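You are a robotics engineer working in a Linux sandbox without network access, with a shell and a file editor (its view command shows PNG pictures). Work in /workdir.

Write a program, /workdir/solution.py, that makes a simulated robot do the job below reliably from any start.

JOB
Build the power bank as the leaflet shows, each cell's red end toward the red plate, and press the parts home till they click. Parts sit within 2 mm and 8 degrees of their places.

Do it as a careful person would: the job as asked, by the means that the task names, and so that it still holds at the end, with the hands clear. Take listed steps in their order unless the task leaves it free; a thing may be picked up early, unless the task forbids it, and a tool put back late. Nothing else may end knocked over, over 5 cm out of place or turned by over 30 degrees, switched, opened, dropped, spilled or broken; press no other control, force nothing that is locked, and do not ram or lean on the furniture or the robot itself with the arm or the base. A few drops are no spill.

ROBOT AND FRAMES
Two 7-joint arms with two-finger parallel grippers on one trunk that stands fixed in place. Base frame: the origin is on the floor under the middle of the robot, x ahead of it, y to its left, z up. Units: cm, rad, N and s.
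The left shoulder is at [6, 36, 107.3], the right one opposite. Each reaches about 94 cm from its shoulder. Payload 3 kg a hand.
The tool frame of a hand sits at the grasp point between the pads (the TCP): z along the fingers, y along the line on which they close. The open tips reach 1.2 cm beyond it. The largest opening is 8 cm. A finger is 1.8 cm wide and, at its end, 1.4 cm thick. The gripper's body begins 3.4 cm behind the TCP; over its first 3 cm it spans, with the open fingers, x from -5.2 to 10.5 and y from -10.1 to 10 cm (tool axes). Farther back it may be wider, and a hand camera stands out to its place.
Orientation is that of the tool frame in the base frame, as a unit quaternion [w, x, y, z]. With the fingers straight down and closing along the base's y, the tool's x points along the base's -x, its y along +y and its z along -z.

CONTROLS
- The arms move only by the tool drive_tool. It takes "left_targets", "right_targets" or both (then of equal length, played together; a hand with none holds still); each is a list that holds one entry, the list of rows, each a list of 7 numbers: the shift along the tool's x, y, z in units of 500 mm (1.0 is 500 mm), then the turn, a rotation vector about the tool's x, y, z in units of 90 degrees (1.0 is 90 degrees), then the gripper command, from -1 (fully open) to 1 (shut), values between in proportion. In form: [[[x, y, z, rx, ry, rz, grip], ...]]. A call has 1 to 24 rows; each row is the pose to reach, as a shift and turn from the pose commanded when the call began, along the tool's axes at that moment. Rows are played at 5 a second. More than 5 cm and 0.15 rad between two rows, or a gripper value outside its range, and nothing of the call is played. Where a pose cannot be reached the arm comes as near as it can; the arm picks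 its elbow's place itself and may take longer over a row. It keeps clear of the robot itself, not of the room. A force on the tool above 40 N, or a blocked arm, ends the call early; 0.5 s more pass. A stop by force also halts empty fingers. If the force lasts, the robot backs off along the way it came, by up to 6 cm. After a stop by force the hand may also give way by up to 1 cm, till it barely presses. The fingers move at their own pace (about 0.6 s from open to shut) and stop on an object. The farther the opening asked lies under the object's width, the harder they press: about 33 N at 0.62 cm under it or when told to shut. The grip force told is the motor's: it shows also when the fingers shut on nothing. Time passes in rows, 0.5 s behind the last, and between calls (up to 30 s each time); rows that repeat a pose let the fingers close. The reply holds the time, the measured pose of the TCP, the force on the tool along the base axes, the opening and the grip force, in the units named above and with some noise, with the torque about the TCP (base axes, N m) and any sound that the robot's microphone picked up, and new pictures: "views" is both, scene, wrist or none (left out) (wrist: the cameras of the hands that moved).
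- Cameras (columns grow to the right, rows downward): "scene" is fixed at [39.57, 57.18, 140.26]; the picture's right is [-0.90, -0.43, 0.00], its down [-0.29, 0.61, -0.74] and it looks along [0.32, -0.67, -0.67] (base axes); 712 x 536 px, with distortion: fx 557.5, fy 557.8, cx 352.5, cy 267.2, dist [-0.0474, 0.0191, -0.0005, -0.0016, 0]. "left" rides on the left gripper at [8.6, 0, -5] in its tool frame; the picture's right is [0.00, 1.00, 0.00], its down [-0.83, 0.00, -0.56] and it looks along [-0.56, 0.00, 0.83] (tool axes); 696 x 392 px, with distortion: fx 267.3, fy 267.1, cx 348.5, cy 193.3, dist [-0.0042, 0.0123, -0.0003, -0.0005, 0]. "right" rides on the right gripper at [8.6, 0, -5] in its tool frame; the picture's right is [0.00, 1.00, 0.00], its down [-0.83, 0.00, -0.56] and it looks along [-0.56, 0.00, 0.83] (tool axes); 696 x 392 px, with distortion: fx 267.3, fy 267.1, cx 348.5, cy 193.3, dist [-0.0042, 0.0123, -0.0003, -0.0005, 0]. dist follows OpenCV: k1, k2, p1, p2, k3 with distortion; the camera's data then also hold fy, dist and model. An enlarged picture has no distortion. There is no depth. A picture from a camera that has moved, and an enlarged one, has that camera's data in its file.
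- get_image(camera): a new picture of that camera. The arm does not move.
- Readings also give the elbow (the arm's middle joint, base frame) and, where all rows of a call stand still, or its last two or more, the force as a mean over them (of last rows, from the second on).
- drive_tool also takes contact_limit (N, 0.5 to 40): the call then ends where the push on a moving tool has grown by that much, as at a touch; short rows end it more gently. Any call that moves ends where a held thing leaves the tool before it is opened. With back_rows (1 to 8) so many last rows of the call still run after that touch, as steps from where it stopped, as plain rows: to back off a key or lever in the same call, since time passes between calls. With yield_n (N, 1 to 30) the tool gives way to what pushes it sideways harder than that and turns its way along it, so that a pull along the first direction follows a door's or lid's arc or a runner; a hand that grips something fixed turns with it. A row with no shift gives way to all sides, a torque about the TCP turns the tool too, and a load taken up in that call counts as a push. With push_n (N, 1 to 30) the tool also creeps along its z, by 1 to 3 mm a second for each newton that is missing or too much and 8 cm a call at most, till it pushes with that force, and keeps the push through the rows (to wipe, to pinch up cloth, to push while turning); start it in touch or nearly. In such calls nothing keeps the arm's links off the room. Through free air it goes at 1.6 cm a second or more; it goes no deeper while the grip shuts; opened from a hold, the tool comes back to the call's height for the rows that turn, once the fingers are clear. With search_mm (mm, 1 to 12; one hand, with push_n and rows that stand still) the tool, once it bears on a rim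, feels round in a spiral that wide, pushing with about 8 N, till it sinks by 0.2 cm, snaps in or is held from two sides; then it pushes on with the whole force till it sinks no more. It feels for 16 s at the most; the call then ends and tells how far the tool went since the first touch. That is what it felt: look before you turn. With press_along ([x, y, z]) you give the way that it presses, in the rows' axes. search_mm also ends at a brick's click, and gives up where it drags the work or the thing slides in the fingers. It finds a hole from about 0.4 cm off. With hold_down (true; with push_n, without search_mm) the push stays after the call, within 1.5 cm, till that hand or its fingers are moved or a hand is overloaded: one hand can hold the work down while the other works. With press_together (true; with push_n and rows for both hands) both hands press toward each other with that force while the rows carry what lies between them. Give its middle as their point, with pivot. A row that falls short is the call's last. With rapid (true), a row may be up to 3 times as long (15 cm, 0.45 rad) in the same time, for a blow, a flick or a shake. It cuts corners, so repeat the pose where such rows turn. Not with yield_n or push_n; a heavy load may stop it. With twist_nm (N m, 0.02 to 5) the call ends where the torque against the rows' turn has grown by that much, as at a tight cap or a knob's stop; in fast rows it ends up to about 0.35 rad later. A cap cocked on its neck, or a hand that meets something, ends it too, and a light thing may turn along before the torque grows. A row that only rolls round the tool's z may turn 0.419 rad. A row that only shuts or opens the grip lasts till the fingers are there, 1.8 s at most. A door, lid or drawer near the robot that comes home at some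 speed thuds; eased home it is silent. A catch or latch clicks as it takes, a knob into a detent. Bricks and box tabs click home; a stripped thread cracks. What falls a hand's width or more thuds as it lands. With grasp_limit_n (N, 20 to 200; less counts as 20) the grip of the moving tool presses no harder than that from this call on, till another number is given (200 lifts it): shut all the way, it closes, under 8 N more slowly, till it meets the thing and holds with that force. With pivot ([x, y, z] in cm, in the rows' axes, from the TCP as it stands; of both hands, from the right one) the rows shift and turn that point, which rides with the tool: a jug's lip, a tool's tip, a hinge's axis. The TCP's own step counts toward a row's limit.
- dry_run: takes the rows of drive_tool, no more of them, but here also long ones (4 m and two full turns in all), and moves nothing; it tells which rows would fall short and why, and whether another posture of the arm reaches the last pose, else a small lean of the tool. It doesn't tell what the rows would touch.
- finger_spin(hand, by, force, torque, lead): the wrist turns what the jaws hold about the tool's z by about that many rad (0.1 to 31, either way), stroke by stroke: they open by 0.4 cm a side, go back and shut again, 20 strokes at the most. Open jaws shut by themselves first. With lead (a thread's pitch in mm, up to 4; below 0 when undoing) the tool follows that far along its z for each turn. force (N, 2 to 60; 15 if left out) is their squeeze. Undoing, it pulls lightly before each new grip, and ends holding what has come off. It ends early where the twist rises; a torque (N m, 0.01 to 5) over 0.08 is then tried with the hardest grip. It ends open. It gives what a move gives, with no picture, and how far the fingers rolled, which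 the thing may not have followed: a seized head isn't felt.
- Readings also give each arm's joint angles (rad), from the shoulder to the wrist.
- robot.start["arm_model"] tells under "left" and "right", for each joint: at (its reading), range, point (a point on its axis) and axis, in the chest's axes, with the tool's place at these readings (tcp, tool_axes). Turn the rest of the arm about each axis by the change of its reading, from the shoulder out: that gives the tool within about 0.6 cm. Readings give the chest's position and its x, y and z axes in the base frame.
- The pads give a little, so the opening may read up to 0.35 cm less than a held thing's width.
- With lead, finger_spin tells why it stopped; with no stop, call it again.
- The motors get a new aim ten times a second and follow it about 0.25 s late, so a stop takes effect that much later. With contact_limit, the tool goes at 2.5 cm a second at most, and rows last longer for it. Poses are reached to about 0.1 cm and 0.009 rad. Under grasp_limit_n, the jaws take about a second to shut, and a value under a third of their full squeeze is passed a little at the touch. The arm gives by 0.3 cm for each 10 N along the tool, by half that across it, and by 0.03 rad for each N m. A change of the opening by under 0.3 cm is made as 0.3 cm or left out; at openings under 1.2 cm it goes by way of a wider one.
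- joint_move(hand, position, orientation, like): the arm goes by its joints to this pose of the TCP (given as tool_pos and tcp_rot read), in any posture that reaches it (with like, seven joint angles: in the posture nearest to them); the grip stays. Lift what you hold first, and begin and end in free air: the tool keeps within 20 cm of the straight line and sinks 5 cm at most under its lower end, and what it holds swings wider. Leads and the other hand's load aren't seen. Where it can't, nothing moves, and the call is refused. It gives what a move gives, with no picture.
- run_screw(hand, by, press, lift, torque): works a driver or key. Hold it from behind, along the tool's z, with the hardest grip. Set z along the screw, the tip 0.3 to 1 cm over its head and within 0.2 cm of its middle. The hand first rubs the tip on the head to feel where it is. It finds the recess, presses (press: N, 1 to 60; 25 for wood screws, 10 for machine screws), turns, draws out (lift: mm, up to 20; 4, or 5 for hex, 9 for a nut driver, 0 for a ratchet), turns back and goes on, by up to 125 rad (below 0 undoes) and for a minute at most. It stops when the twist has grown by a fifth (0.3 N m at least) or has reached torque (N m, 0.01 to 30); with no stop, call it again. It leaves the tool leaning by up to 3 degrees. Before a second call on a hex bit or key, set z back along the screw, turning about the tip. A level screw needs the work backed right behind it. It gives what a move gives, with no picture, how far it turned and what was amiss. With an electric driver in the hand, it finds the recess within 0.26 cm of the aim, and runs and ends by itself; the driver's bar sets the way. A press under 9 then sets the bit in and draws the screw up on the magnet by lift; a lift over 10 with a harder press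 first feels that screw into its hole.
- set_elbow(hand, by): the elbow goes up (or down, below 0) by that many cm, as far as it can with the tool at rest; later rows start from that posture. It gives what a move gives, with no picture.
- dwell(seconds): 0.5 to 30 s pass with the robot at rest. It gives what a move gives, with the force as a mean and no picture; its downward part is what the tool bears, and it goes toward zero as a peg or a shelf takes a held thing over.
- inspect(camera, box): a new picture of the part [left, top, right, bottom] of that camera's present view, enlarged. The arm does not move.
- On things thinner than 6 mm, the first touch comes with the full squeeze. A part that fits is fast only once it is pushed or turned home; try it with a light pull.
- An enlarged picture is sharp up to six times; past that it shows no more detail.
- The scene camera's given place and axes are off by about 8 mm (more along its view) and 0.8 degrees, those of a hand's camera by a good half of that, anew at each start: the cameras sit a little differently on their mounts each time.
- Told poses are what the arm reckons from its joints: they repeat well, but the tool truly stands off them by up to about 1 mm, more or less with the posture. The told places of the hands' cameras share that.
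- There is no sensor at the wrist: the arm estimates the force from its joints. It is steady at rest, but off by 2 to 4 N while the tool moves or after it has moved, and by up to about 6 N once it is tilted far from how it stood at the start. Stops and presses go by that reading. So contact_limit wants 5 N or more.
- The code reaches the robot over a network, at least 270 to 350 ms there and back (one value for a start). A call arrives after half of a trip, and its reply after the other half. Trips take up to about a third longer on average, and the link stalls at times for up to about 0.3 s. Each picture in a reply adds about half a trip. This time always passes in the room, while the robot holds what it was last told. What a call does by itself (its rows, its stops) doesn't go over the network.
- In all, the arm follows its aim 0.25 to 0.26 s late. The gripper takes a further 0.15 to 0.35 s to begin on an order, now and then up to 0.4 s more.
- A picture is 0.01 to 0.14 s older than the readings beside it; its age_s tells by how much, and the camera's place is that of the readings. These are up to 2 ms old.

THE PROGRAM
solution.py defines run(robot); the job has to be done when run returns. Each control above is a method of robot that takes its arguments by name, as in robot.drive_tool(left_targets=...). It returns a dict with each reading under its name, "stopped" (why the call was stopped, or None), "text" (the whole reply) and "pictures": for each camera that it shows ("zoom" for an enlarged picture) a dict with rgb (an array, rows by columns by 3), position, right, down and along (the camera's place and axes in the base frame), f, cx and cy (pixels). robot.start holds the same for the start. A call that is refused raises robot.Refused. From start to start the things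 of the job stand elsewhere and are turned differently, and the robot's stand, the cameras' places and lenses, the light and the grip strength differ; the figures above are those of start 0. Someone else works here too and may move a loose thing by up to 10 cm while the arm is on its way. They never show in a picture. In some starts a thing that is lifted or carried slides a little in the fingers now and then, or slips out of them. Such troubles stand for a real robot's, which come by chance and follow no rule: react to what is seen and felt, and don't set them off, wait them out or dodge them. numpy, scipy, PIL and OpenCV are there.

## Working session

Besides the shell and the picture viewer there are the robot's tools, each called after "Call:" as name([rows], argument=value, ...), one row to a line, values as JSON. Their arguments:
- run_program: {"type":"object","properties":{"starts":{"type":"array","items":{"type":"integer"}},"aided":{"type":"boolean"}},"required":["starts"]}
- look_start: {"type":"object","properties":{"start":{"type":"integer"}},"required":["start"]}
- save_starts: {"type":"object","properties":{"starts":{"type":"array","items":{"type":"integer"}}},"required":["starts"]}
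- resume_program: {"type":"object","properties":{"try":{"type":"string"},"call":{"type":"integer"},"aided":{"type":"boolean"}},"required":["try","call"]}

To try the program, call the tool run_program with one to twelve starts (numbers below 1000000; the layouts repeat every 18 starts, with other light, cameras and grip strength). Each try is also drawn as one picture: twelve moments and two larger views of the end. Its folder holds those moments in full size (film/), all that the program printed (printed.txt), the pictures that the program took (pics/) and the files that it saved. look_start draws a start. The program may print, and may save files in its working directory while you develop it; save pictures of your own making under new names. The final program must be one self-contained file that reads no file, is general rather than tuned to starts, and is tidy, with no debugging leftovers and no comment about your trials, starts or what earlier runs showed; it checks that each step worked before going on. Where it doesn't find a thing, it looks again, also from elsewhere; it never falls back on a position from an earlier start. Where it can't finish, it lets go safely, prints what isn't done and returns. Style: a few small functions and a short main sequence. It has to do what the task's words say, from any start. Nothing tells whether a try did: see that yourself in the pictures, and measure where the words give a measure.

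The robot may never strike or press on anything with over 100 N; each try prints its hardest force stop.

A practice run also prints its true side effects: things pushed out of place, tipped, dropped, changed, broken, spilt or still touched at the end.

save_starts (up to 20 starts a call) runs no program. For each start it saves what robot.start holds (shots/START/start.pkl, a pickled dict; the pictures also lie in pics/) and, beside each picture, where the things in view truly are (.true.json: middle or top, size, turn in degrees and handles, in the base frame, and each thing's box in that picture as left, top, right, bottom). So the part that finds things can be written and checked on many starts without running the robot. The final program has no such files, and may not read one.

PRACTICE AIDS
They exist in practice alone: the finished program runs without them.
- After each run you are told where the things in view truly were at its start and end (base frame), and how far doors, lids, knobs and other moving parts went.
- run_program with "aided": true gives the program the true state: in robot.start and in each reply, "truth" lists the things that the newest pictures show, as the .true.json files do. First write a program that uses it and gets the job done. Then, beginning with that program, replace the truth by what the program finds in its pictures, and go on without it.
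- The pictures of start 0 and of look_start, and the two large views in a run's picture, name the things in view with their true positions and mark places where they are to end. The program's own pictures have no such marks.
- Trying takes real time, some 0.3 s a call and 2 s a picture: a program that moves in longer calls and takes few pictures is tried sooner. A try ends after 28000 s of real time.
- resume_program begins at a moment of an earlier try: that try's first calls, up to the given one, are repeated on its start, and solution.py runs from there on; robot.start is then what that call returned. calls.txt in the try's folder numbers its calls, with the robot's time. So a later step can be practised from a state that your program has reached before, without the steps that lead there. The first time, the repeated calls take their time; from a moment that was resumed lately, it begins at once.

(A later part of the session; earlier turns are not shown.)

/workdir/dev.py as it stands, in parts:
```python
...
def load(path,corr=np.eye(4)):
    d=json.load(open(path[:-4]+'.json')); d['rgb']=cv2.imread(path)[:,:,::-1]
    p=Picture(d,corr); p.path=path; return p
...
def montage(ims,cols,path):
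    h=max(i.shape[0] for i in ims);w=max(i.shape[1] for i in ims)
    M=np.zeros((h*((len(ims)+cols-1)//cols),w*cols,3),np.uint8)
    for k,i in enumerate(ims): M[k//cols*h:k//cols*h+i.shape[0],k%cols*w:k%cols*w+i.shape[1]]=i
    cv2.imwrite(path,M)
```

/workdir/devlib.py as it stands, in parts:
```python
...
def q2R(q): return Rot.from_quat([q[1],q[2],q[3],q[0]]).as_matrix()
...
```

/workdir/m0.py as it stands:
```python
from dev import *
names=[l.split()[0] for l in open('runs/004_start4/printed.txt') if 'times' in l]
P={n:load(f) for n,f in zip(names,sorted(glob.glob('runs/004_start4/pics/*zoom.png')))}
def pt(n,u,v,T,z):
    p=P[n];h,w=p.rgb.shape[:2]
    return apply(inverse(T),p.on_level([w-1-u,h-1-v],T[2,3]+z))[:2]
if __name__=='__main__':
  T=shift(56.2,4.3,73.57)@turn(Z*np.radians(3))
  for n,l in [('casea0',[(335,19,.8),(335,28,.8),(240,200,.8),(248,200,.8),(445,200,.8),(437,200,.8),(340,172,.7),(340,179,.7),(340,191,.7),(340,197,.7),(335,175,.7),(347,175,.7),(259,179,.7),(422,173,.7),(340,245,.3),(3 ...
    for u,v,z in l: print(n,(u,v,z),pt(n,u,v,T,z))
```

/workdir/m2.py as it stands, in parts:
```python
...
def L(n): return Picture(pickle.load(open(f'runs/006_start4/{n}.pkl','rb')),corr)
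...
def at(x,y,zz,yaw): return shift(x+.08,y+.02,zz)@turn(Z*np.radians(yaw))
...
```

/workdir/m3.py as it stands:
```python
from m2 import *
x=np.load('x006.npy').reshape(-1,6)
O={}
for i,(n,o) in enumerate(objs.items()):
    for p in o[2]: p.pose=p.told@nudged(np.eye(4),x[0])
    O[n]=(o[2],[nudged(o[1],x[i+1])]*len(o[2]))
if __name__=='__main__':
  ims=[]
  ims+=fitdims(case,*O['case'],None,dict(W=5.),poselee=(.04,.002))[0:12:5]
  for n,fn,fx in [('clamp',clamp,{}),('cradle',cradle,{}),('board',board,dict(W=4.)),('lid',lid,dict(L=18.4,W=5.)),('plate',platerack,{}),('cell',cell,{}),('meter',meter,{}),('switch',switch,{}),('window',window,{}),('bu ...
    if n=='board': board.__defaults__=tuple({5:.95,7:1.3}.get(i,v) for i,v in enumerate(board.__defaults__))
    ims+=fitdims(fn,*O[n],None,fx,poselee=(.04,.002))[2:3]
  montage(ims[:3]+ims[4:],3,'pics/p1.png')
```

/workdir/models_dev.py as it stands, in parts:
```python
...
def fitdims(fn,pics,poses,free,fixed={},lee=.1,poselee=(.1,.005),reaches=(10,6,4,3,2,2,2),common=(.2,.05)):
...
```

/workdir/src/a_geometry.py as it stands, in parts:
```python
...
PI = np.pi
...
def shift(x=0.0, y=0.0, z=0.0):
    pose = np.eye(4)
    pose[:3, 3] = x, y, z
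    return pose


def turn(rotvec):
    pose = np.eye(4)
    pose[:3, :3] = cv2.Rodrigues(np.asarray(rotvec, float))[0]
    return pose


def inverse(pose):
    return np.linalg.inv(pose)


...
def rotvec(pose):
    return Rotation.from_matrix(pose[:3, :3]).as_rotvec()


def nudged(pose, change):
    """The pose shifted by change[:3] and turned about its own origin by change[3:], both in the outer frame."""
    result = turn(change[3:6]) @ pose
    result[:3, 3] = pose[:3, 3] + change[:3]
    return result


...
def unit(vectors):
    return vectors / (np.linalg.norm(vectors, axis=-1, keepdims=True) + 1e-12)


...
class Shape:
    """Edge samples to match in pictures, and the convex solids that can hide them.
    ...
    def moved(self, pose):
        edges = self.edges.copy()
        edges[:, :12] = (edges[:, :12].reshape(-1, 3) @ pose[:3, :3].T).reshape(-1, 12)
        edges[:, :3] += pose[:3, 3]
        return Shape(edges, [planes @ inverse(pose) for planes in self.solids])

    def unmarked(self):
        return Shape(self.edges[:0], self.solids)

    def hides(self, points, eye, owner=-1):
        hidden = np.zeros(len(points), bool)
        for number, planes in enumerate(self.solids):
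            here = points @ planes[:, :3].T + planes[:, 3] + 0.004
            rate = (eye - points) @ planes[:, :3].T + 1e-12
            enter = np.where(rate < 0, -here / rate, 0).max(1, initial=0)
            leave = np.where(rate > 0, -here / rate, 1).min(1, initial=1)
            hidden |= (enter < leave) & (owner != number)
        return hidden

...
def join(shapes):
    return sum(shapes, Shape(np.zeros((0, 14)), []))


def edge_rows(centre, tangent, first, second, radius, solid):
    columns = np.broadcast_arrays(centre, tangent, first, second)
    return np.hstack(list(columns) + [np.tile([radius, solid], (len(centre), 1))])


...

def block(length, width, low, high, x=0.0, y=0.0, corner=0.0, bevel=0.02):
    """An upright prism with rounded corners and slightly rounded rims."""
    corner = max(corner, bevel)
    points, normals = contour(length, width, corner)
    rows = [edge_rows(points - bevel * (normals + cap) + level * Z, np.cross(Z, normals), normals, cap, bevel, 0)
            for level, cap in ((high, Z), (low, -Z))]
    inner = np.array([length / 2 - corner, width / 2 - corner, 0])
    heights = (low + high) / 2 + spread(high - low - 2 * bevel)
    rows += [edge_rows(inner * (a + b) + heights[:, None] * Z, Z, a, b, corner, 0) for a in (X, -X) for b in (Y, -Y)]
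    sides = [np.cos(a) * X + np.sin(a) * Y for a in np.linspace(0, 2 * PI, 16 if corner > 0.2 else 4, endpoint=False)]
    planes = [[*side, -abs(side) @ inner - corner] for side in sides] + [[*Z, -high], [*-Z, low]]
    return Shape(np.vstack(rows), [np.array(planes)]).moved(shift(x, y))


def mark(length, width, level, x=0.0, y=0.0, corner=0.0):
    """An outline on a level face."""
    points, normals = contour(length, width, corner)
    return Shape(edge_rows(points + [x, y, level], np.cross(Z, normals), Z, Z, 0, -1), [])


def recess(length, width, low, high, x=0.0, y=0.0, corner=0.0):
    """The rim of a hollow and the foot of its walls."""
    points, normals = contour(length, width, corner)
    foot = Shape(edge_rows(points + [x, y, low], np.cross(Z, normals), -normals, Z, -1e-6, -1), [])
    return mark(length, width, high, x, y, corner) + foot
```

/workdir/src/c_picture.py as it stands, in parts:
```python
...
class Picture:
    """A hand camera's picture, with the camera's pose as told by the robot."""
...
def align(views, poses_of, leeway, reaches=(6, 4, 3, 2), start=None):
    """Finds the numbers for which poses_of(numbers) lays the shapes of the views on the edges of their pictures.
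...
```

View /workdir/pics/p1.png

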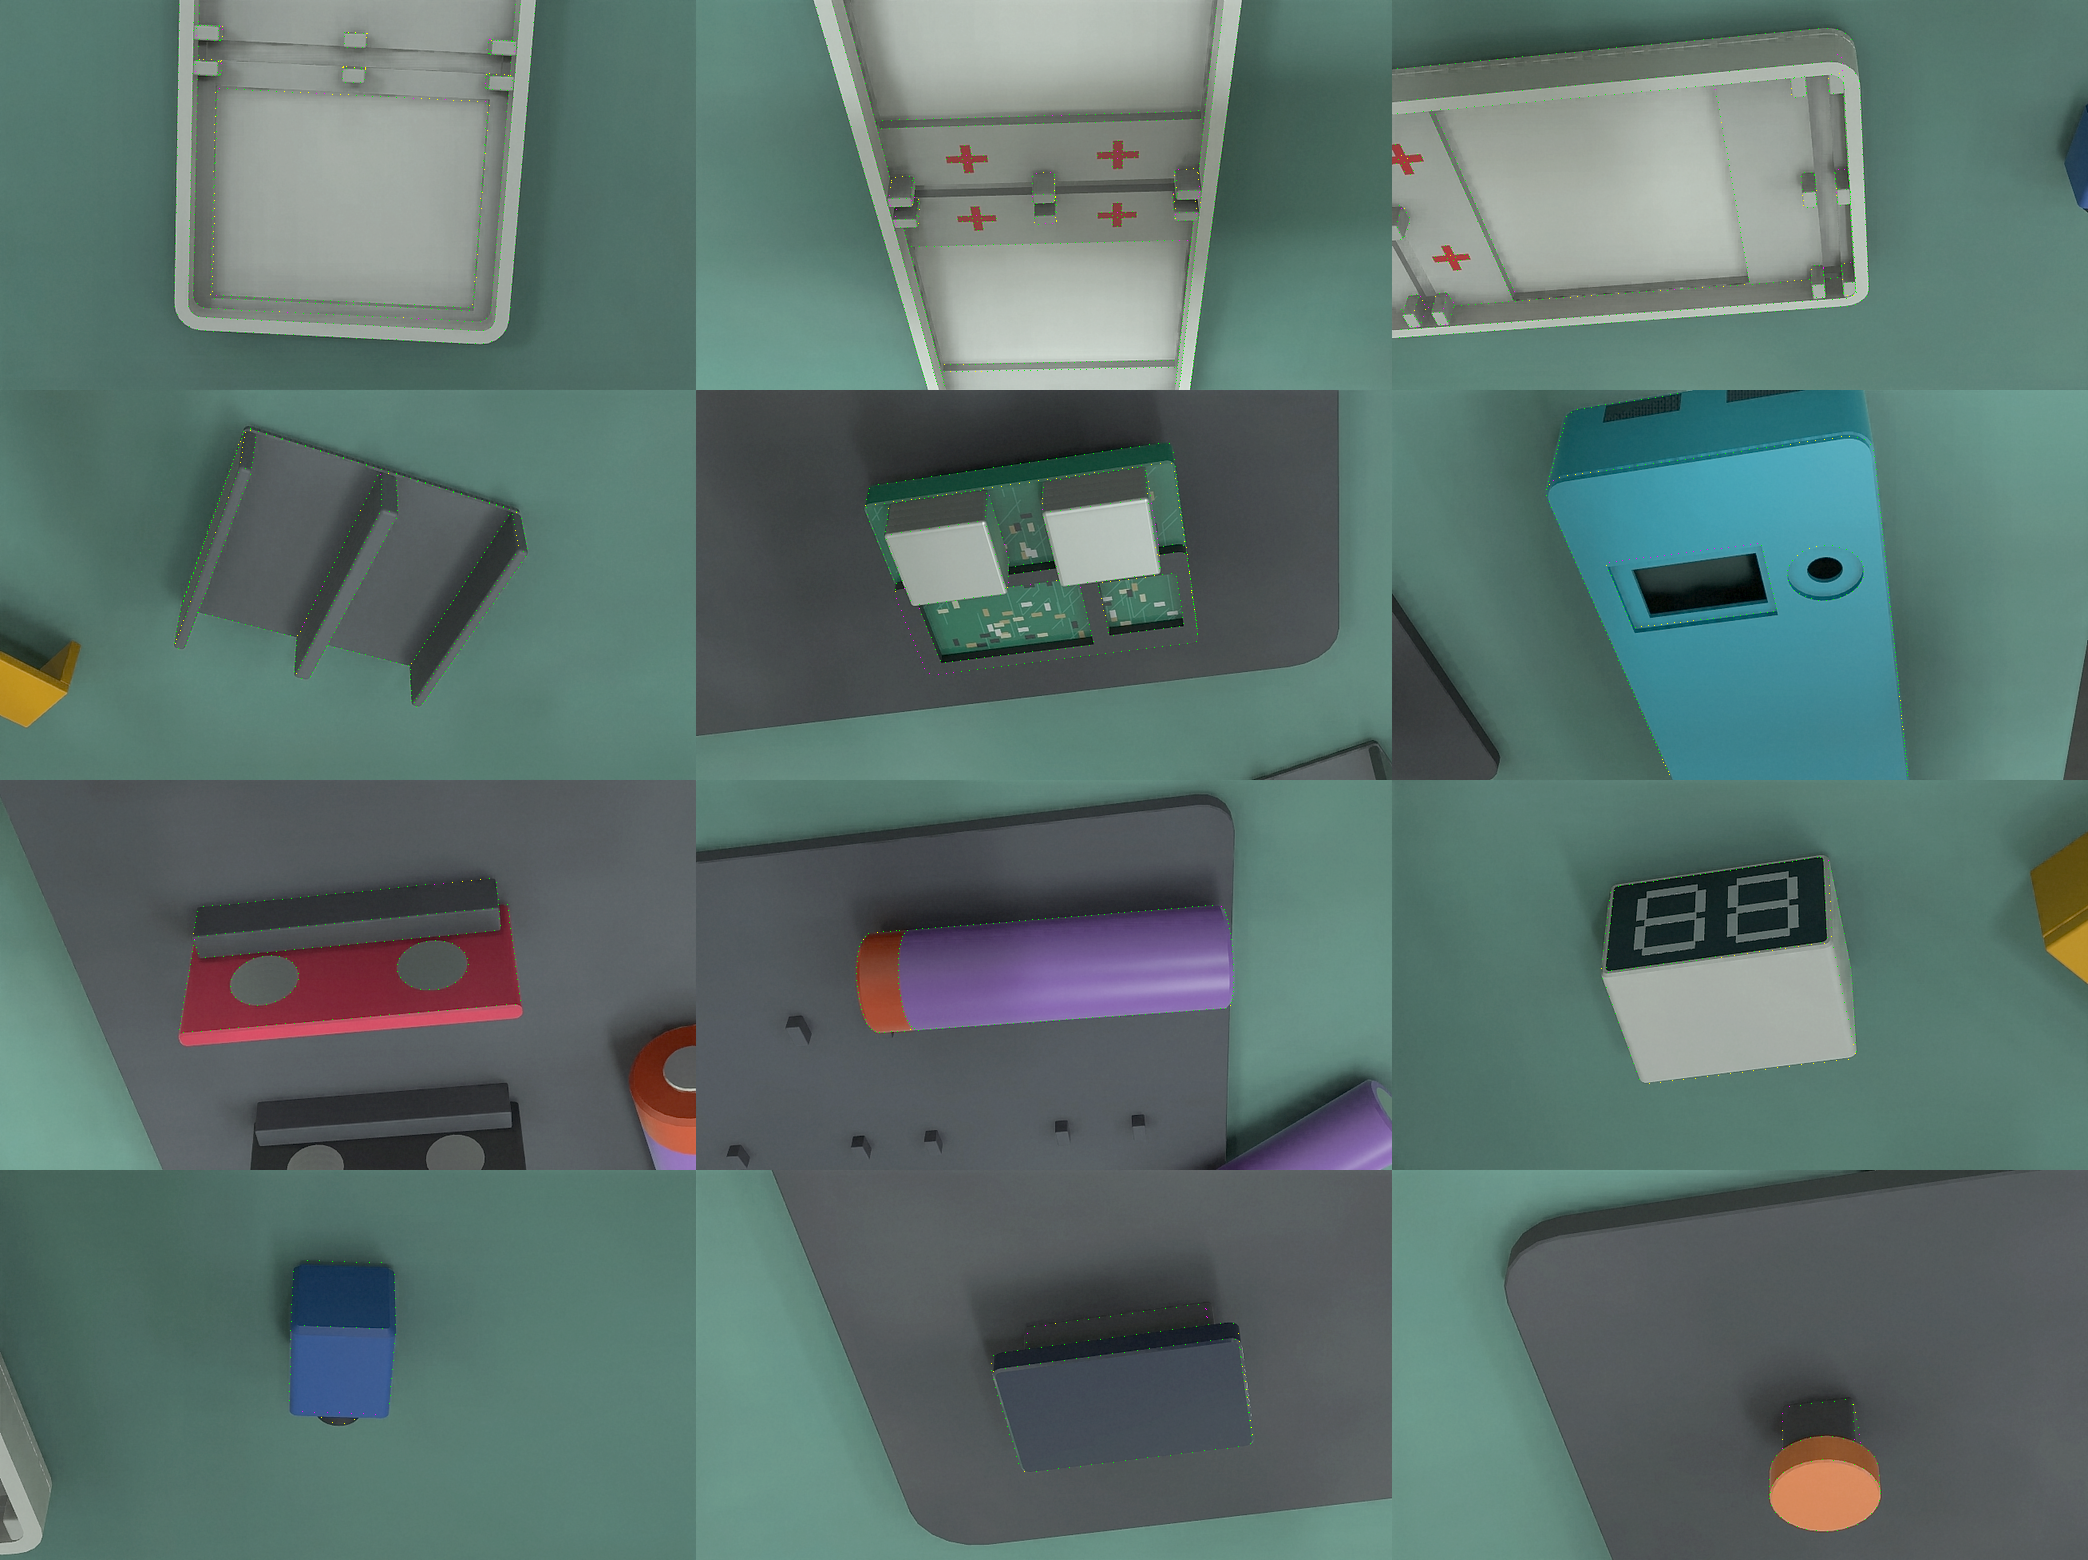

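```bash
cd /workdir; python3 - <<'E'
s=open('src/a_geometry.py').read()
s=s.replace('''def block(length, width, low, high, x=0.0, y=0.0, corner=0.0, bevel=0.02):
    """An upright prism with rounded corners and slightly rounded rims."""''','''def block(length, width, low, high, x=0.0, y=0.0, corner=0.0, bevel=0.02, foot=0.0):
    """An upright prism with rounded corners and rims; foot is a larger rounding of its lower rim."""''')
s=s.replace('''    rows = [edge_rows(points - bevel * (normals + cap) + level * Z, np.cross(Z, normals), normals, cap, bevel, 0)
            for level, cap in ((high, Z), (low, -Z))]''','''    rows = [edge_rows(points - radius * (normals + cap) + level * Z, np.cross(Z, normals), normals, cap, radius, 0)
            for level, cap, radius in ((high, Z, bevel), (low, -Z, max(foot, bevel)))]''')
open('src/a_geometry.py','w').write(s)
E
cat > m4.py <<'E'
from m3 import *
import m0
def case2(wall=.2,floor=.35,deep=.2,cor=.4,mid=-1.8,pitch=6.85,slot=.3,post=.2,postw=.3,posth=.75,posty=2.1,cx=.7,cy=1.1,cl=.6,cw=.14,rl=4.06,rx=3.425,bx=7.2,bl=3.26,bw=4.06,H=.8,L=18.4,W=5.,foot=.12,b=.01):
    s=[block(L,W,0,H,corner=cor,bevel=b,foot=foot)]
    s[0].solids=[block(L,W,0,deep).solids[0]]
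    s+=[recess(L-2*wall,W-2*wall,floor,H,corner=cor-wall)]
    s+=[block(L-.6,wall-.03,.2,H-.01,y=k*(W-wall)/2).unmarked()+block(wall-.03,W-.6,.2,H-.01,x=k*(L-wall)/2).unmarked() for k in(-1,1)]
    for k in(-1,1):
        r=recess(rl,W-2*wall,deep,floor,x=mid+k*rx); r.edges=r.edges[abs(r.edges[:,4])>.9]; s.append(r)
        for j in(-1,1): s+=[mark(cl,cw,floor,mid+k*cx,j*cy),mark(cw,cl,floor,mid+k*cx,j*cy)]
    s.append(recess(bl,bw,deep,floor,x=bx))
    s+=[recess(slot,4.32,deep,floor,mid+i*pitch) for i in(-1,0,1)]
    s+=[block(post,postw,floor,posth,mid+i*pitch+k*(slot+post)/2,j*posty,bevel=0) for i in(-1,0,1) for k in(-1,1) for j in(-1,0,1)]
    return join(s)
def cradle2(L=4.,W=4.46,H=1.07,fl=.15,wall=.18,rib=.3,b=.04,foot=.13):
    return join([block(L,W,0,fl,foot=foot)]+[block(L,wall,fl,H,y=k*(W-wall)/2,bevel=b) for k in(-1,1)]+[block(L,rib,fl,H,bevel=b)])
def board2(L=3.2,W=4.,t=.46,fl=1.8,fh=.61,H=1.08,foot=.12):
    return join([block(L,W,0,t,corner=.11,bevel=.03,foot=foot),block(fl,W,t,fh,(fl-L)/2,corner=.11,bevel=0),recess(1.36,2.26,t,fh,-.7,.6),recess(1.06,1.06,t,fh,-.7,-1.3)]+[block(1.3,1.3,t,H,.95,k,bevel=.04) for k in(-1,1)])
def meter2(L=1.3,W=2.2,H=1.6,b=.04,c=.07,dl=1.2,dw=2.1,foot=.12):
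    return (block(L,W,0,H,bevel=b,corner=c,foot=foot)+mark(dl,dw,H)).moved(shift(z=-.8))
def lid2(H=1.82,c=.4,wx=6.5,wy=.6,wl=1.66,ww=2.56,dp=.1,hl=1.15,hw=2.,bx=6.5,by=-1.5,bd=1.26,hd=.6,foot=.02,b=.02):
    return join([block(18.4,5,0,H,corner=c,foot=foot,bevel=b),recess(wl,ww,H-dp,H,wx,wy),mark(hl,hw,H-dp,wx,wy),recess(bd,bd,H-dp,H,bx,by,bd/2),mark(hd,hd,H-dp,bx,by,hd/2)])
def cell2(D=1.84,a=3.22,e=3.22,red=.73,nub=.7,nl=.06,b=.1,disc=1.3):
    return join([block(D,D,-a,e-red,corner=D/2,bevel=0,foot=b),block(D,D,-e,red-e,corner=D/2,bevel=0,foot=b).moved(turn(X*PI)),block(nub,nub,e,e+nl,corner=nub/2),mark(disc,disc,a,corner=disc/2).moved(turn(X*PI))]).moved(turn(Y*PI/2))
P=m0.P
S=dict(case=(case2,['casea0','casea1','casea2','caseb0','caseb1','caseb2']),cradle=(cradle2,['cradle0','cradle1','cradle2']),board=(board2,['board0','board1','board2']),meter=(meter2,['meter0','meter1','meter2']),lid=(lid2,['lid0','lid1','lid2']))
A={n:O[n][0]+[P[k] for k in ks] for n,(f,ks) in S.items()}
views=[(p,s,None) for n in S for s in [S[n][0]()] for p in A[n]]
def poses(x): return [inverse(p.told@nudged(np.eye(4),x[:6]))@nudged(O[n][1][0],x[6+6*i:12+6*i]) for i,n in enumerate(S) for p in A[n]]
y=align(views,poses,[.5]*3+[.01]*3+[.1,.1,.1,.003,.003,.02]*len(S),(14,10,8,6,6,6),np.r_[x[0],np.zeros(6*len(S))]).reshape(-1,6);print(y)
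C=nudged(np.eye(4),y[0])
for p,_,_ in views: p.pose=p.told@C
ims=[]
for i,n in enumerate(S):
    fx=dict(case=dict(L=18.4,W=5.,H=.8),cradle=dict(L=4.,H=1.07),board=dict(W=4.,foot=.12),meter=dict(W=2.2)).get(n,{})
    T=nudged(O[n][1][0],y[i+1]); print(T[:3,3])
    r=fitdims(S[n][0],A[n],[T]*len(A[n]),None,fx,poselee=(.04,.002))
    if n in('lid','meter'): ims+=r[2:3]
for p in O['cell'][0]: p.pose=p.told@C
ims+=fitdims(cell2,*O['cell'],None,dict(a=3.22),poselee=(.04,.002))[1:2]
q=[P['plates1'],P['plates2']]
for p in q:p.pose=p.told@C
ims+=fitdims(cell2,q,[at(51.95,23.4,z+1.32,-73)]*2,['nub','nl','red','b'],poselee=(.04,.002),reaches=(20,14,10,6,4,3,2,2))[:1]
def fingers(gap,w=1.76,pad=.96,t=1.44,z0=-.52,c=.4,dy=0.):
    h=1.2-z0
    one=join([block(w,h+1,gap/2+dy,gap/2+pad,y=1.2-(h+1)/2,corner=c,bevel=0),block(w,h+1,gap/2+pad,gap/2+t,y=1.2-(h+1)/2,corner=c,bevel=0)])
    one.edges=one.edges[one.edges[:,1]>z0]
    back=block(w,.5,gap/2+dy,gap/2+pad,y=z0+.25,bevel=0); back.edges=back.edges[back.edges[:,1]<z0+.01]
    one.solids=[np.vstack([s,[0,-1,0,z0]]) for s in one.solids]
    one=(one+back).moved(turn(X*PI/2))
    return one+one.moved(turn(Z*PI))
from devlib import q2R
T=shift(49.94,-.12,82.03);T[:3,:3]=q2R([0.002,-0.001,1.0,-0.002])
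for g in (8,4.5,2):
    p=L(f'fing{g}');p.pose=p.told@C
    def fg(w=1.76,pad=.96,t=1.44,z0=-.52,c=.4,dy=0.): return fingers(g,w,pad,t,z0,c,dy)
    r=fitdims(fg,[p],[T],None,dict(dy=0.),poselee=(.001,.001),common=(.2,.003),lee=.05,reaches=(14,10,6,4,3,2,2))
    if g<8: ims+=r
print(inverse(T)@p.told)
montage(ims,3,'pics/p1.png')
E
python3 m4.py | cut -c1-420 | sed 's/per view.*//'
```

```text
[ 61.127 -18.915  74.92 ] [ 61.759 -24.422  75.05 ]
[[ 0.195  0.311  0.379  0.011 -0.001 -0.006]
 [ 0.002 -0.009 -0.021 -0.002 -0.001 -0.   ]
 [ 0.022 -0.008 -0.066  0.002 -0.001 -0.001]
 [ 0.018 -0.027 -0.102  0.001  0.001  0.   ]
 [ 0.003  0.006 -0.055  0.001 -0.     0.003]
 [ 0.006 -0.007 -0.009 -0.001 -0.003 -0.   ]]
[56.267  4.313 73.623]
case2 wall=0.203, floor=0.355, deep=0.199, cor=0.405, mid=-1.800, pitch=6.850, slot=0.301, post=0.196, postw=0.359, posth=0.769, posty=2.126, cx=0.700, cy=1.100, cl=0.604, cw=0.142, rl=4.060, rx=3.425, bx=7.199, bl=3.258, bw=4.040, foot=0.082, b=-0.004
  common [-0.003  0.     0.007 -0.    -0.     0.   ] 
[52.776 -7.165 73.558]
cradle2 W=4.476, fl=0.162, wall=0.185, rib=0.266, b=0.036, foot=0.159
  common [-0.003 -0.     0.012 -0.001 -0.001 -0.001] 
[ 48.476 -21.25   74.7  ]
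board2 L=3.212, t=0.465, fl=1.809, fh=0.626, H=1.098
  common [ 0.002 -0.009 -0.008 -0.003 -0.003  0.   ] 
[64.66  -7.019 74.254]
meter2 L=1.243, H=1.610, b=0.028, c=0.025, dl=1.210, dw=2.099, foot=0.048
  common [ 0.007 -0.003  0.026  0.004 -0.002 -0.002] 
[ 36.873 -19.205  73.554]
lid2 H=1.895, c=0.429, wx=6.506, wy=0.704, wl=1.660, ww=2.563, dp=0.100?, hl=1.150?, hw=2.000?, bx=6.504, by=-1.496, bd=1.252, hd=0.600?, foot=0.020?, b=0.113
  common [-0.013 -0.033 -0.036  0.002 -0.001  0.001] 
cell2 D=1.832, e=3.212, red=0.782, nub=0.700?, nl=0.060?, b=0.140, disc=1.296
  common [ 0.018 -0.005 -0.011  0.004 -0.001 -0.   ] 
cell2 nub=0.790?, nl=0.063, red=0.763, b=0.140?
  common [-0.039  0.103 -0.049 -0.011 -0.004 -0.   ] 
fg w=1.754, pad=0.952, t=1.439, z0=-0.525, c=0.410?
  common [ 0.009  0.019  0.008  0.001 -0.    -0.001] 
fg w=1.759, pad=0.950, t=1.441, z0=-0.527, c=0.402?
  common [ 0.01   0.017  0.006  0.001 -0.    -0.   ] 
fg w=1.758, pad=0.950, t=1.443, z0=-0.517, c=0.401?
  common [ 0.015  0.017  0.013  0.    -0.    -0.   ] 
[[-0.001 -0.826 -0.564  8.59 ]
 [ 1.    -0.001  0.    -0.113]
 [-0.    -0.564  0.826 -5.114]
 [ 0.     0.     0.     1.   ]]
```

View /workdir/pics/p1.png

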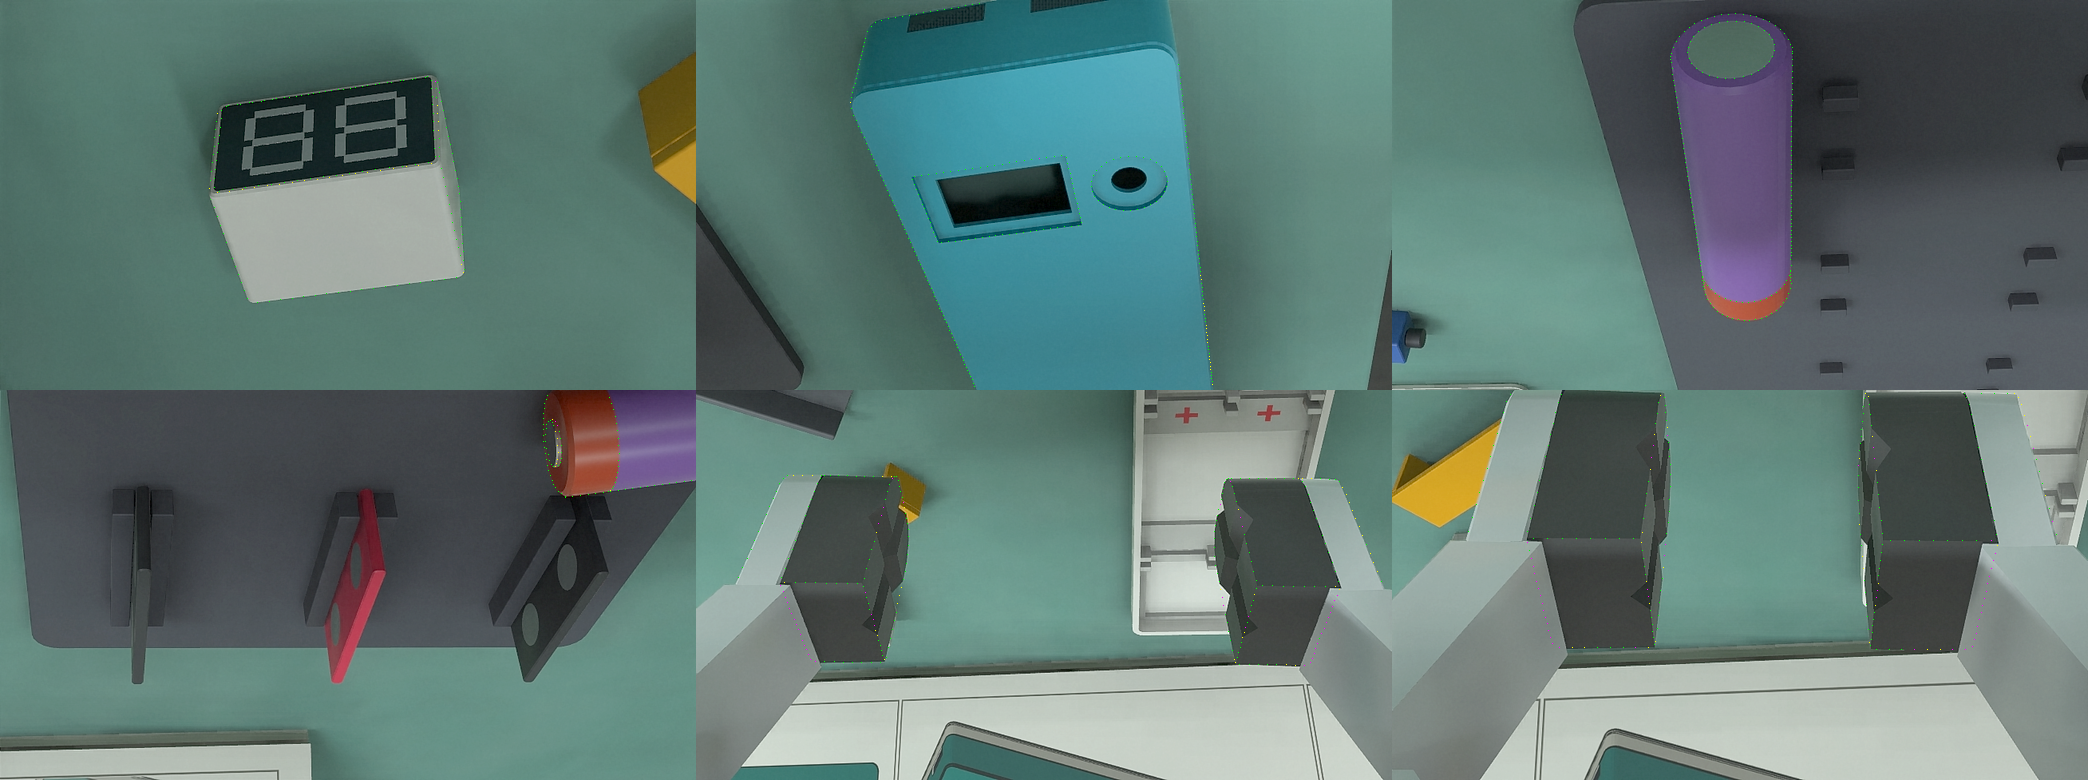

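```bash
cd /workdir; python3 - <<'E'
s=open('src/a_geometry.py').read()
s=s.replace('''    def hides(self''','''    def see_through(self):
        return Shape(np.c_[self.edges[:, :13], -np.ones(len(self.edges))], [])

    def cloud(self):
        """Points on the surface, for telling how near a gripper comes."""
        centre, first, second, radius = self.edges[:, :3], self.edges[:, 6:9], self.edges[:, 9:12], self.edges[:, 12:13]
        wide = radius[:, 0] > 0.2
        return np.vstack([centre + radius * unit(first + second), (centre + radius * first)[wide], (centre + radius * second)[wide]])

    def hides(self''')
open('src/a_geometry.py','w').write(s)
s=open('m4.py').read()
s=s.replace("block(18.4,5,0,H,corner=c,foot=foot,bevel=b),","block(18.4,5,0,H,corner=c,foot=foot,bevel=b).see_through(),").replace("wy=.6,wl","wy=.7,wl")
open('m4.py','w').write(s)
E
python3 m4.py | grep -A1 lid2 | cut -c1-300
```

```text
lid2 H=1.889, c=0.426, wx=6.504, wy=0.701, wl=1.665, ww=2.560, dp=0.106, hl=1.185, hw=1.897, bx=6.503, by=-1.497, bd=1.253, hd=0.574, foot=0.020?, b=0.104
  common [-0.013 -0.025 -0.04   0.002  0.     0.001] per view [[0.02, 0.03, 0.0], [0.01, 0.02, 0.01], [-0.01, 0.04, -0.01], [-0.04, -0.0, -0.02], [0.02, -0.01, 0.01], [0.0, -0.1, 0.02], [0.0, 0.03, -0.01]]
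```

Call:
save_starts(starts=[18,19,20,21,22,23,24,25,26,27,28,29,30,31,32,33,34,35])

```text
shots/18: start.pkl, pics/000_scene.true.json, pics/000_right.true.json, pics/000_left.true.json
shots/19: start.pkl, pics/000_scene.true.json, pics/000_right.true.json, pics/000_left.true.json
shots/20: start.pkl, pics/000_scene.true.json, pics/000_right.true.json, pics/000_left.true.json
shots/21: start.pkl, pics/000_scene.true.json, pics/000_right.true.json, pics/000_left.true.json
shots/22: start.pkl, pics/000_scene.true.json, pics/000_right.true.json, pics/000_left.true.json
shots/23: start.pkl, pics/000_scene.true.json, pics/000_right.true.json, pics/000_left.true.json
shots/24: start.pkl, pics/000_scene.true.json, pics/000_right.true.json, pics/000_left.true.json
shots/25: start.pkl, pics/000_scene.true.json, pics/000_right.true.json, pics/000_left.true.json
shots/26: start.pkl, pics/000_scene.true.json, pics/000_right.true.json, pics/000_left.true.json
shots/27: start.pkl, pics/000_scene.true.json, pics/000_right.true.json, pics/000_left.true.json
shots/28: start.pkl, pics/000_scene.true.json, pics/000_right.true.json, pics/000_left.true.json
shots/29: start.pkl, pics/000_scene.true.json, pics/000_right.true.json, pics/000_left.true.json
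shots/30: start.pkl, pics/000_scene.true.json, pics/000_right.true.json, pics/000_left.true.json
shots/31: start.pkl, pics/000_scene.true.json, pics/000_right.true.json, pics/000_left.true.json
shots/32: start.pkl, pics/000_scene.true.json, pics/000_right.true.json, pics/000_left.true.json
shots/33: start.pkl, pics/000_scene.true.json, pics/000_right.true.json, pics/000_left.true.json
shots/34: start.pkl, pics/000_scene.true.json, pics/000_right.true.json, pics/000_left.true.json
shots/35: start.pkl, pics/000_scene.true.json, pics/000_right.true.json, pics/000_left.true.json
```

```bash
cd /workdir; cat > cstat.py <<'E'
import json,cv2,numpy as np,collections
D=collections.defaultdict(list)
for s in range(36):
    for c in('left','right'):
        im=cv2.imread(f'shots/{s}/pics/000_{c}.png')[:,:,::-1].astype(np.float32)
        im=cv2.GaussianBlur(im,(0,0),.7)
        px=im.reshape(-1,3); m=px.min(1); w=np.median(px[m>np.percentile(m,97)],0); D['white'].append([w[0]/w[1],w[2]/w[1],w[1]])
        hsv=cv2.cvtColor(im/w.astype(np.float32),cv2.COLOR_RGB2HSV)
        g=hsv[(hsv[...,0]>90)&(hsv[...,0]<200)&(hsv[...,1]>.15)]; D['table'].append(np.median(g,0))
        for t in json.load(open(f'shots/{s}/pics/000_{c}.true.json'))['things']:
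            if 'box' in t:
                l,u,r,b=t['box']
                if l<2 or u<2 or r>693 or b>285: continue
                x,y=(l+r)//2,(u+b)//2; D[t['name']].append(np.median(hsv[y-1:y+2,x-1:x+2].reshape(-1,3),0))
np.set_printoptions(precision=2,suppress=True,linewidth=200)
for k,v in D.items():
    p=np.percentile(v,[0,5,50,95,100],axis=0).T; print(f'{k:16}',len(v),*p)
import pickle
for s in (0,18,4,22,13,31):
    t=json.load(open(f'shots/{s}/pics/000_left.true.json'))['things']; print(s,[(a['centre'],a['yaw']) for a in t if a['name'] in('power bank case','switch block','charge meter')])
E
python3 cstat.py
```

```text
white            72 [0.88 0.93 1.01 1.08 1.12] [0.88 0.9  0.95 1.02 1.07] [165.17 174.42 207.23 246.36 254.69]
table            72 [123.07 134.51 152.7  171.33 173.96] [0.23 0.24 0.3  0.37 0.38] [0.46 0.47 0.57 0.67 0.75]
power bank case  63 [  4.47  30.86 207.39 260.04 332.29] [0.   0.01 0.02 0.03 0.11] [0.5  0.63 0.8  1.1  1.22]
minus plate      121 [108.01 191.41 217.01 251.77 303.03] [0.04 0.07 0.12 0.2  0.27] [0.05 0.07 0.12 0.24 0.31]
plus plate       63 [  0.55   1.72  13.3  358.7  359.23] [0.5  0.53 0.77 0.94 0.99] [0.25 0.29 0.38 0.6  0.64]
cell cradle      108 [197.45 210.82 219.97 233.15 275.76] [0.05 0.1  0.14 0.2  0.22] [0.12 0.15 0.24 0.45 0.52]
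lithium cell     156 [255.64 257.11 261.03 266.09 271.55] [0.4  0.44 0.53 0.59 0.6 ] [0.51 0.59 0.77 0.95 1.03]
control board    48 [134.47 140.53 154.53 163.57 168.33] [0.15 0.2  0.29 0.39 0.46] [0.17 0.22 0.36 0.42 0.44]
cell clamp       121 [36.49 37.37 42.98 48.59 50.93] [0.59 0.64 0.78 0.93 0.99] [0.58 0.73 0.88 1.08 1.24]
charge meter     63 [ 12.15  46.54 215.37 294.61 354.85] [0.   0.   0.02 0.04 0.14] [0.56 0.7  0.89 1.13 1.15]
switch block     58 [211.92 213.43 218.92 223.82 225.96] [0.55 0.56 0.64 0.73 0.79] [0.28 0.42 0.58 0.79 0.88]
power bank lid   16 [173.02 175.67 184.51 190.32 192.63] [0.4  0.42 0.52 0.6  0.61] [0.52 0.55 0.67 0.78 0.83]
0 [([68.9, -12.4, 74.5], -95.0), ([84.3, -33.6, 75.0], -8.0), ([82.4, -37.2, 75.0], -114.0)]
18 [([68.9, -12.4, 73.8], -95.0), ([84.3, -33.5, 74.3], -8.0), ([82.4, -37.1, 74.3], -114.0)]
4 [([56.2, 4.3, 74.0], 3.0), ([64.6, -7.1, 74.2], 97.0), ([43.4, 3.7, 74.1], 84.0)]
22 [([56.2, 4.3, 74.4], 3.0), ([64.6, -7.1, 74.6], 97.0), ([43.4, 3.7, 74.5], 84.0)]
13 [([67.5, 3.5, 75.1], -92.0), ([73.1, -3.7, 75.3], 55.0), ([67.7, 7.6, 75.4], 164.0)]
31 [([67.5, 3.5, 74.3], -92.0), ([73.1, -3.7, 74.6], 55.0), ([67.7, 7.6, 74.6], 164.0)]
```

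```bash
cd /workdir; python3 - <<'E'
from dev import *
from devlib import q2R
import pickle
N=shift(8.6,0,-5)@turn(-Y*.6)@turn(Z*PI/2)
def tool(p,q):
    T=shift(*p);T[:3,:3]=q2R(q);return T
for s in list(range(6))+[18,22]:
    st=pickle.load(open(f'shots/{s}/start.pkl','rb'))
    for h in('left','right'):
        p=st['pictures'][h]
        M=inverse(tool(st[h+'_tool_pos'],st[h+'_tcp_rot']))@Picture(p).told
        print(s,h,M[:3,3],rotvec(M@inverse(N)),p['f'],p['fy'],p['cx'],p['cy'],p['dist'][:2],p['rgb'].shape)
M=inverse(tool([46.98, -1.07, 75.63],[0.002, -0.001, 1.0, -0.002]))@Picture(pickle.load(open('runs/006_start4/touch.pkl','rb'))).told;print(M[:3,3],rotvec(M@inverse(N)))
M=inverse(tool([71.02, -8.01, 101.09],[0.124, 0.001, 0.992, 0.001]))@load('runs/003_start4/pics/002_right.png').told;print(M[:3,3],rotvec(M@inverse(N)))
E
```

```text
0 left [ 8.7   0.   -5.12] [-0.     0.003 -0.001] 267.3 267.1 348.5 193.3 [-0.004  0.012] (392, 696, 3)
0 right [ 8.569 -0.121 -5.118] [ 0.001  0.002 -0.002] 267.3 267.1 348.5 193.3 [-0.004  0.012] (392, 696, 3)
1 left [ 8.7    0.013 -5.11 ] [ 0.     0.004 -0.001] 267.3 267.1 348.5 193.3 [-0.004  0.012] (392, 696, 3)
1 right [ 8.56  -0.153 -5.137] [0.001 0.004 0.   ] 267.3 267.1 348.5 193.3 [-0.004  0.012] (392, 696, 3)
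2 left [ 8.71  0.03 -5.11] [ 0.001  0.003 -0.   ] 267.3 267.1 348.5 193.3 [-0.004  0.012] (392, 696, 3)
2 right [ 8.58 -0.15 -5.09] [ 0.001  0.004 -0.001] 267.3 267.1 348.5 193.3 [-0.004  0.012] (392, 696, 3)
3 left [ 8.75 -0.01 -5.05] [-0.     0.003 -0.   ] 267.3 267.1 348.5 193.3 [-0.004  0.012] (392, 696, 3)
3 right [ 8.55 -0.1  -5.11] [-0.     0.002 -0.   ] 267.3 267.1 348.5 193.3 [-0.004  0.012] (392, 696, 3)
4 left [ 8.9    0.008 -4.99 ] [0.    0.002 0.002] 267.3 267.1 348.5 193.3 [-0.004  0.012] (392, 696, 3)
4 right [ 8.59  -0.15  -5.107] [0.    0.003 0.001] 267.3 267.1 348.5 193.3 [-0.004  0.012] (392, 696, 3)
5 left [ 8.71   0.003 -5.12 ] [-0.     0.004 -0.001] 267.3 267.1 348.5 193.3 [-0.004  0.012] (392, 696, 3)
5 right [ 8.6  -0.16 -5.1 ] [-0.     0.003 -0.001] 267.3 267.1 348.5 193.3 [-0.004  0.012] (392, 696, 3)
18 left [ 8.63 -0.02 -4.99] [-0.     0.001  0.001] 267.3 267.1 348.5 193.3 [-0.004  0.012] (392, 696, 3)
18 right [ 8.57  -0.123 -5.11 ] [-0.     0.002  0.002] 267.3 267.1 348.5 193.3 [-0.004  0.012] (392, 696, 3)
22 left [ 8.69  0.   -5.11] [ 0.002  0.004 -0.001] 267.3 267.1 348.5 193.3 [-0.004  0.012] (392, 696, 3)
22 right [ 8.57 -0.14 -5.12] [ 0.001  0.004 -0.001] 267.3 267.1 348.5 193.3 [-0.004  0.012] (392, 696, 3)
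[ 8.56  -0.133 -5.094] [-0.     0.002  0.001]
[ 8.608 -0.12  -5.106] [ 0.002 -0.     0.   ]
```

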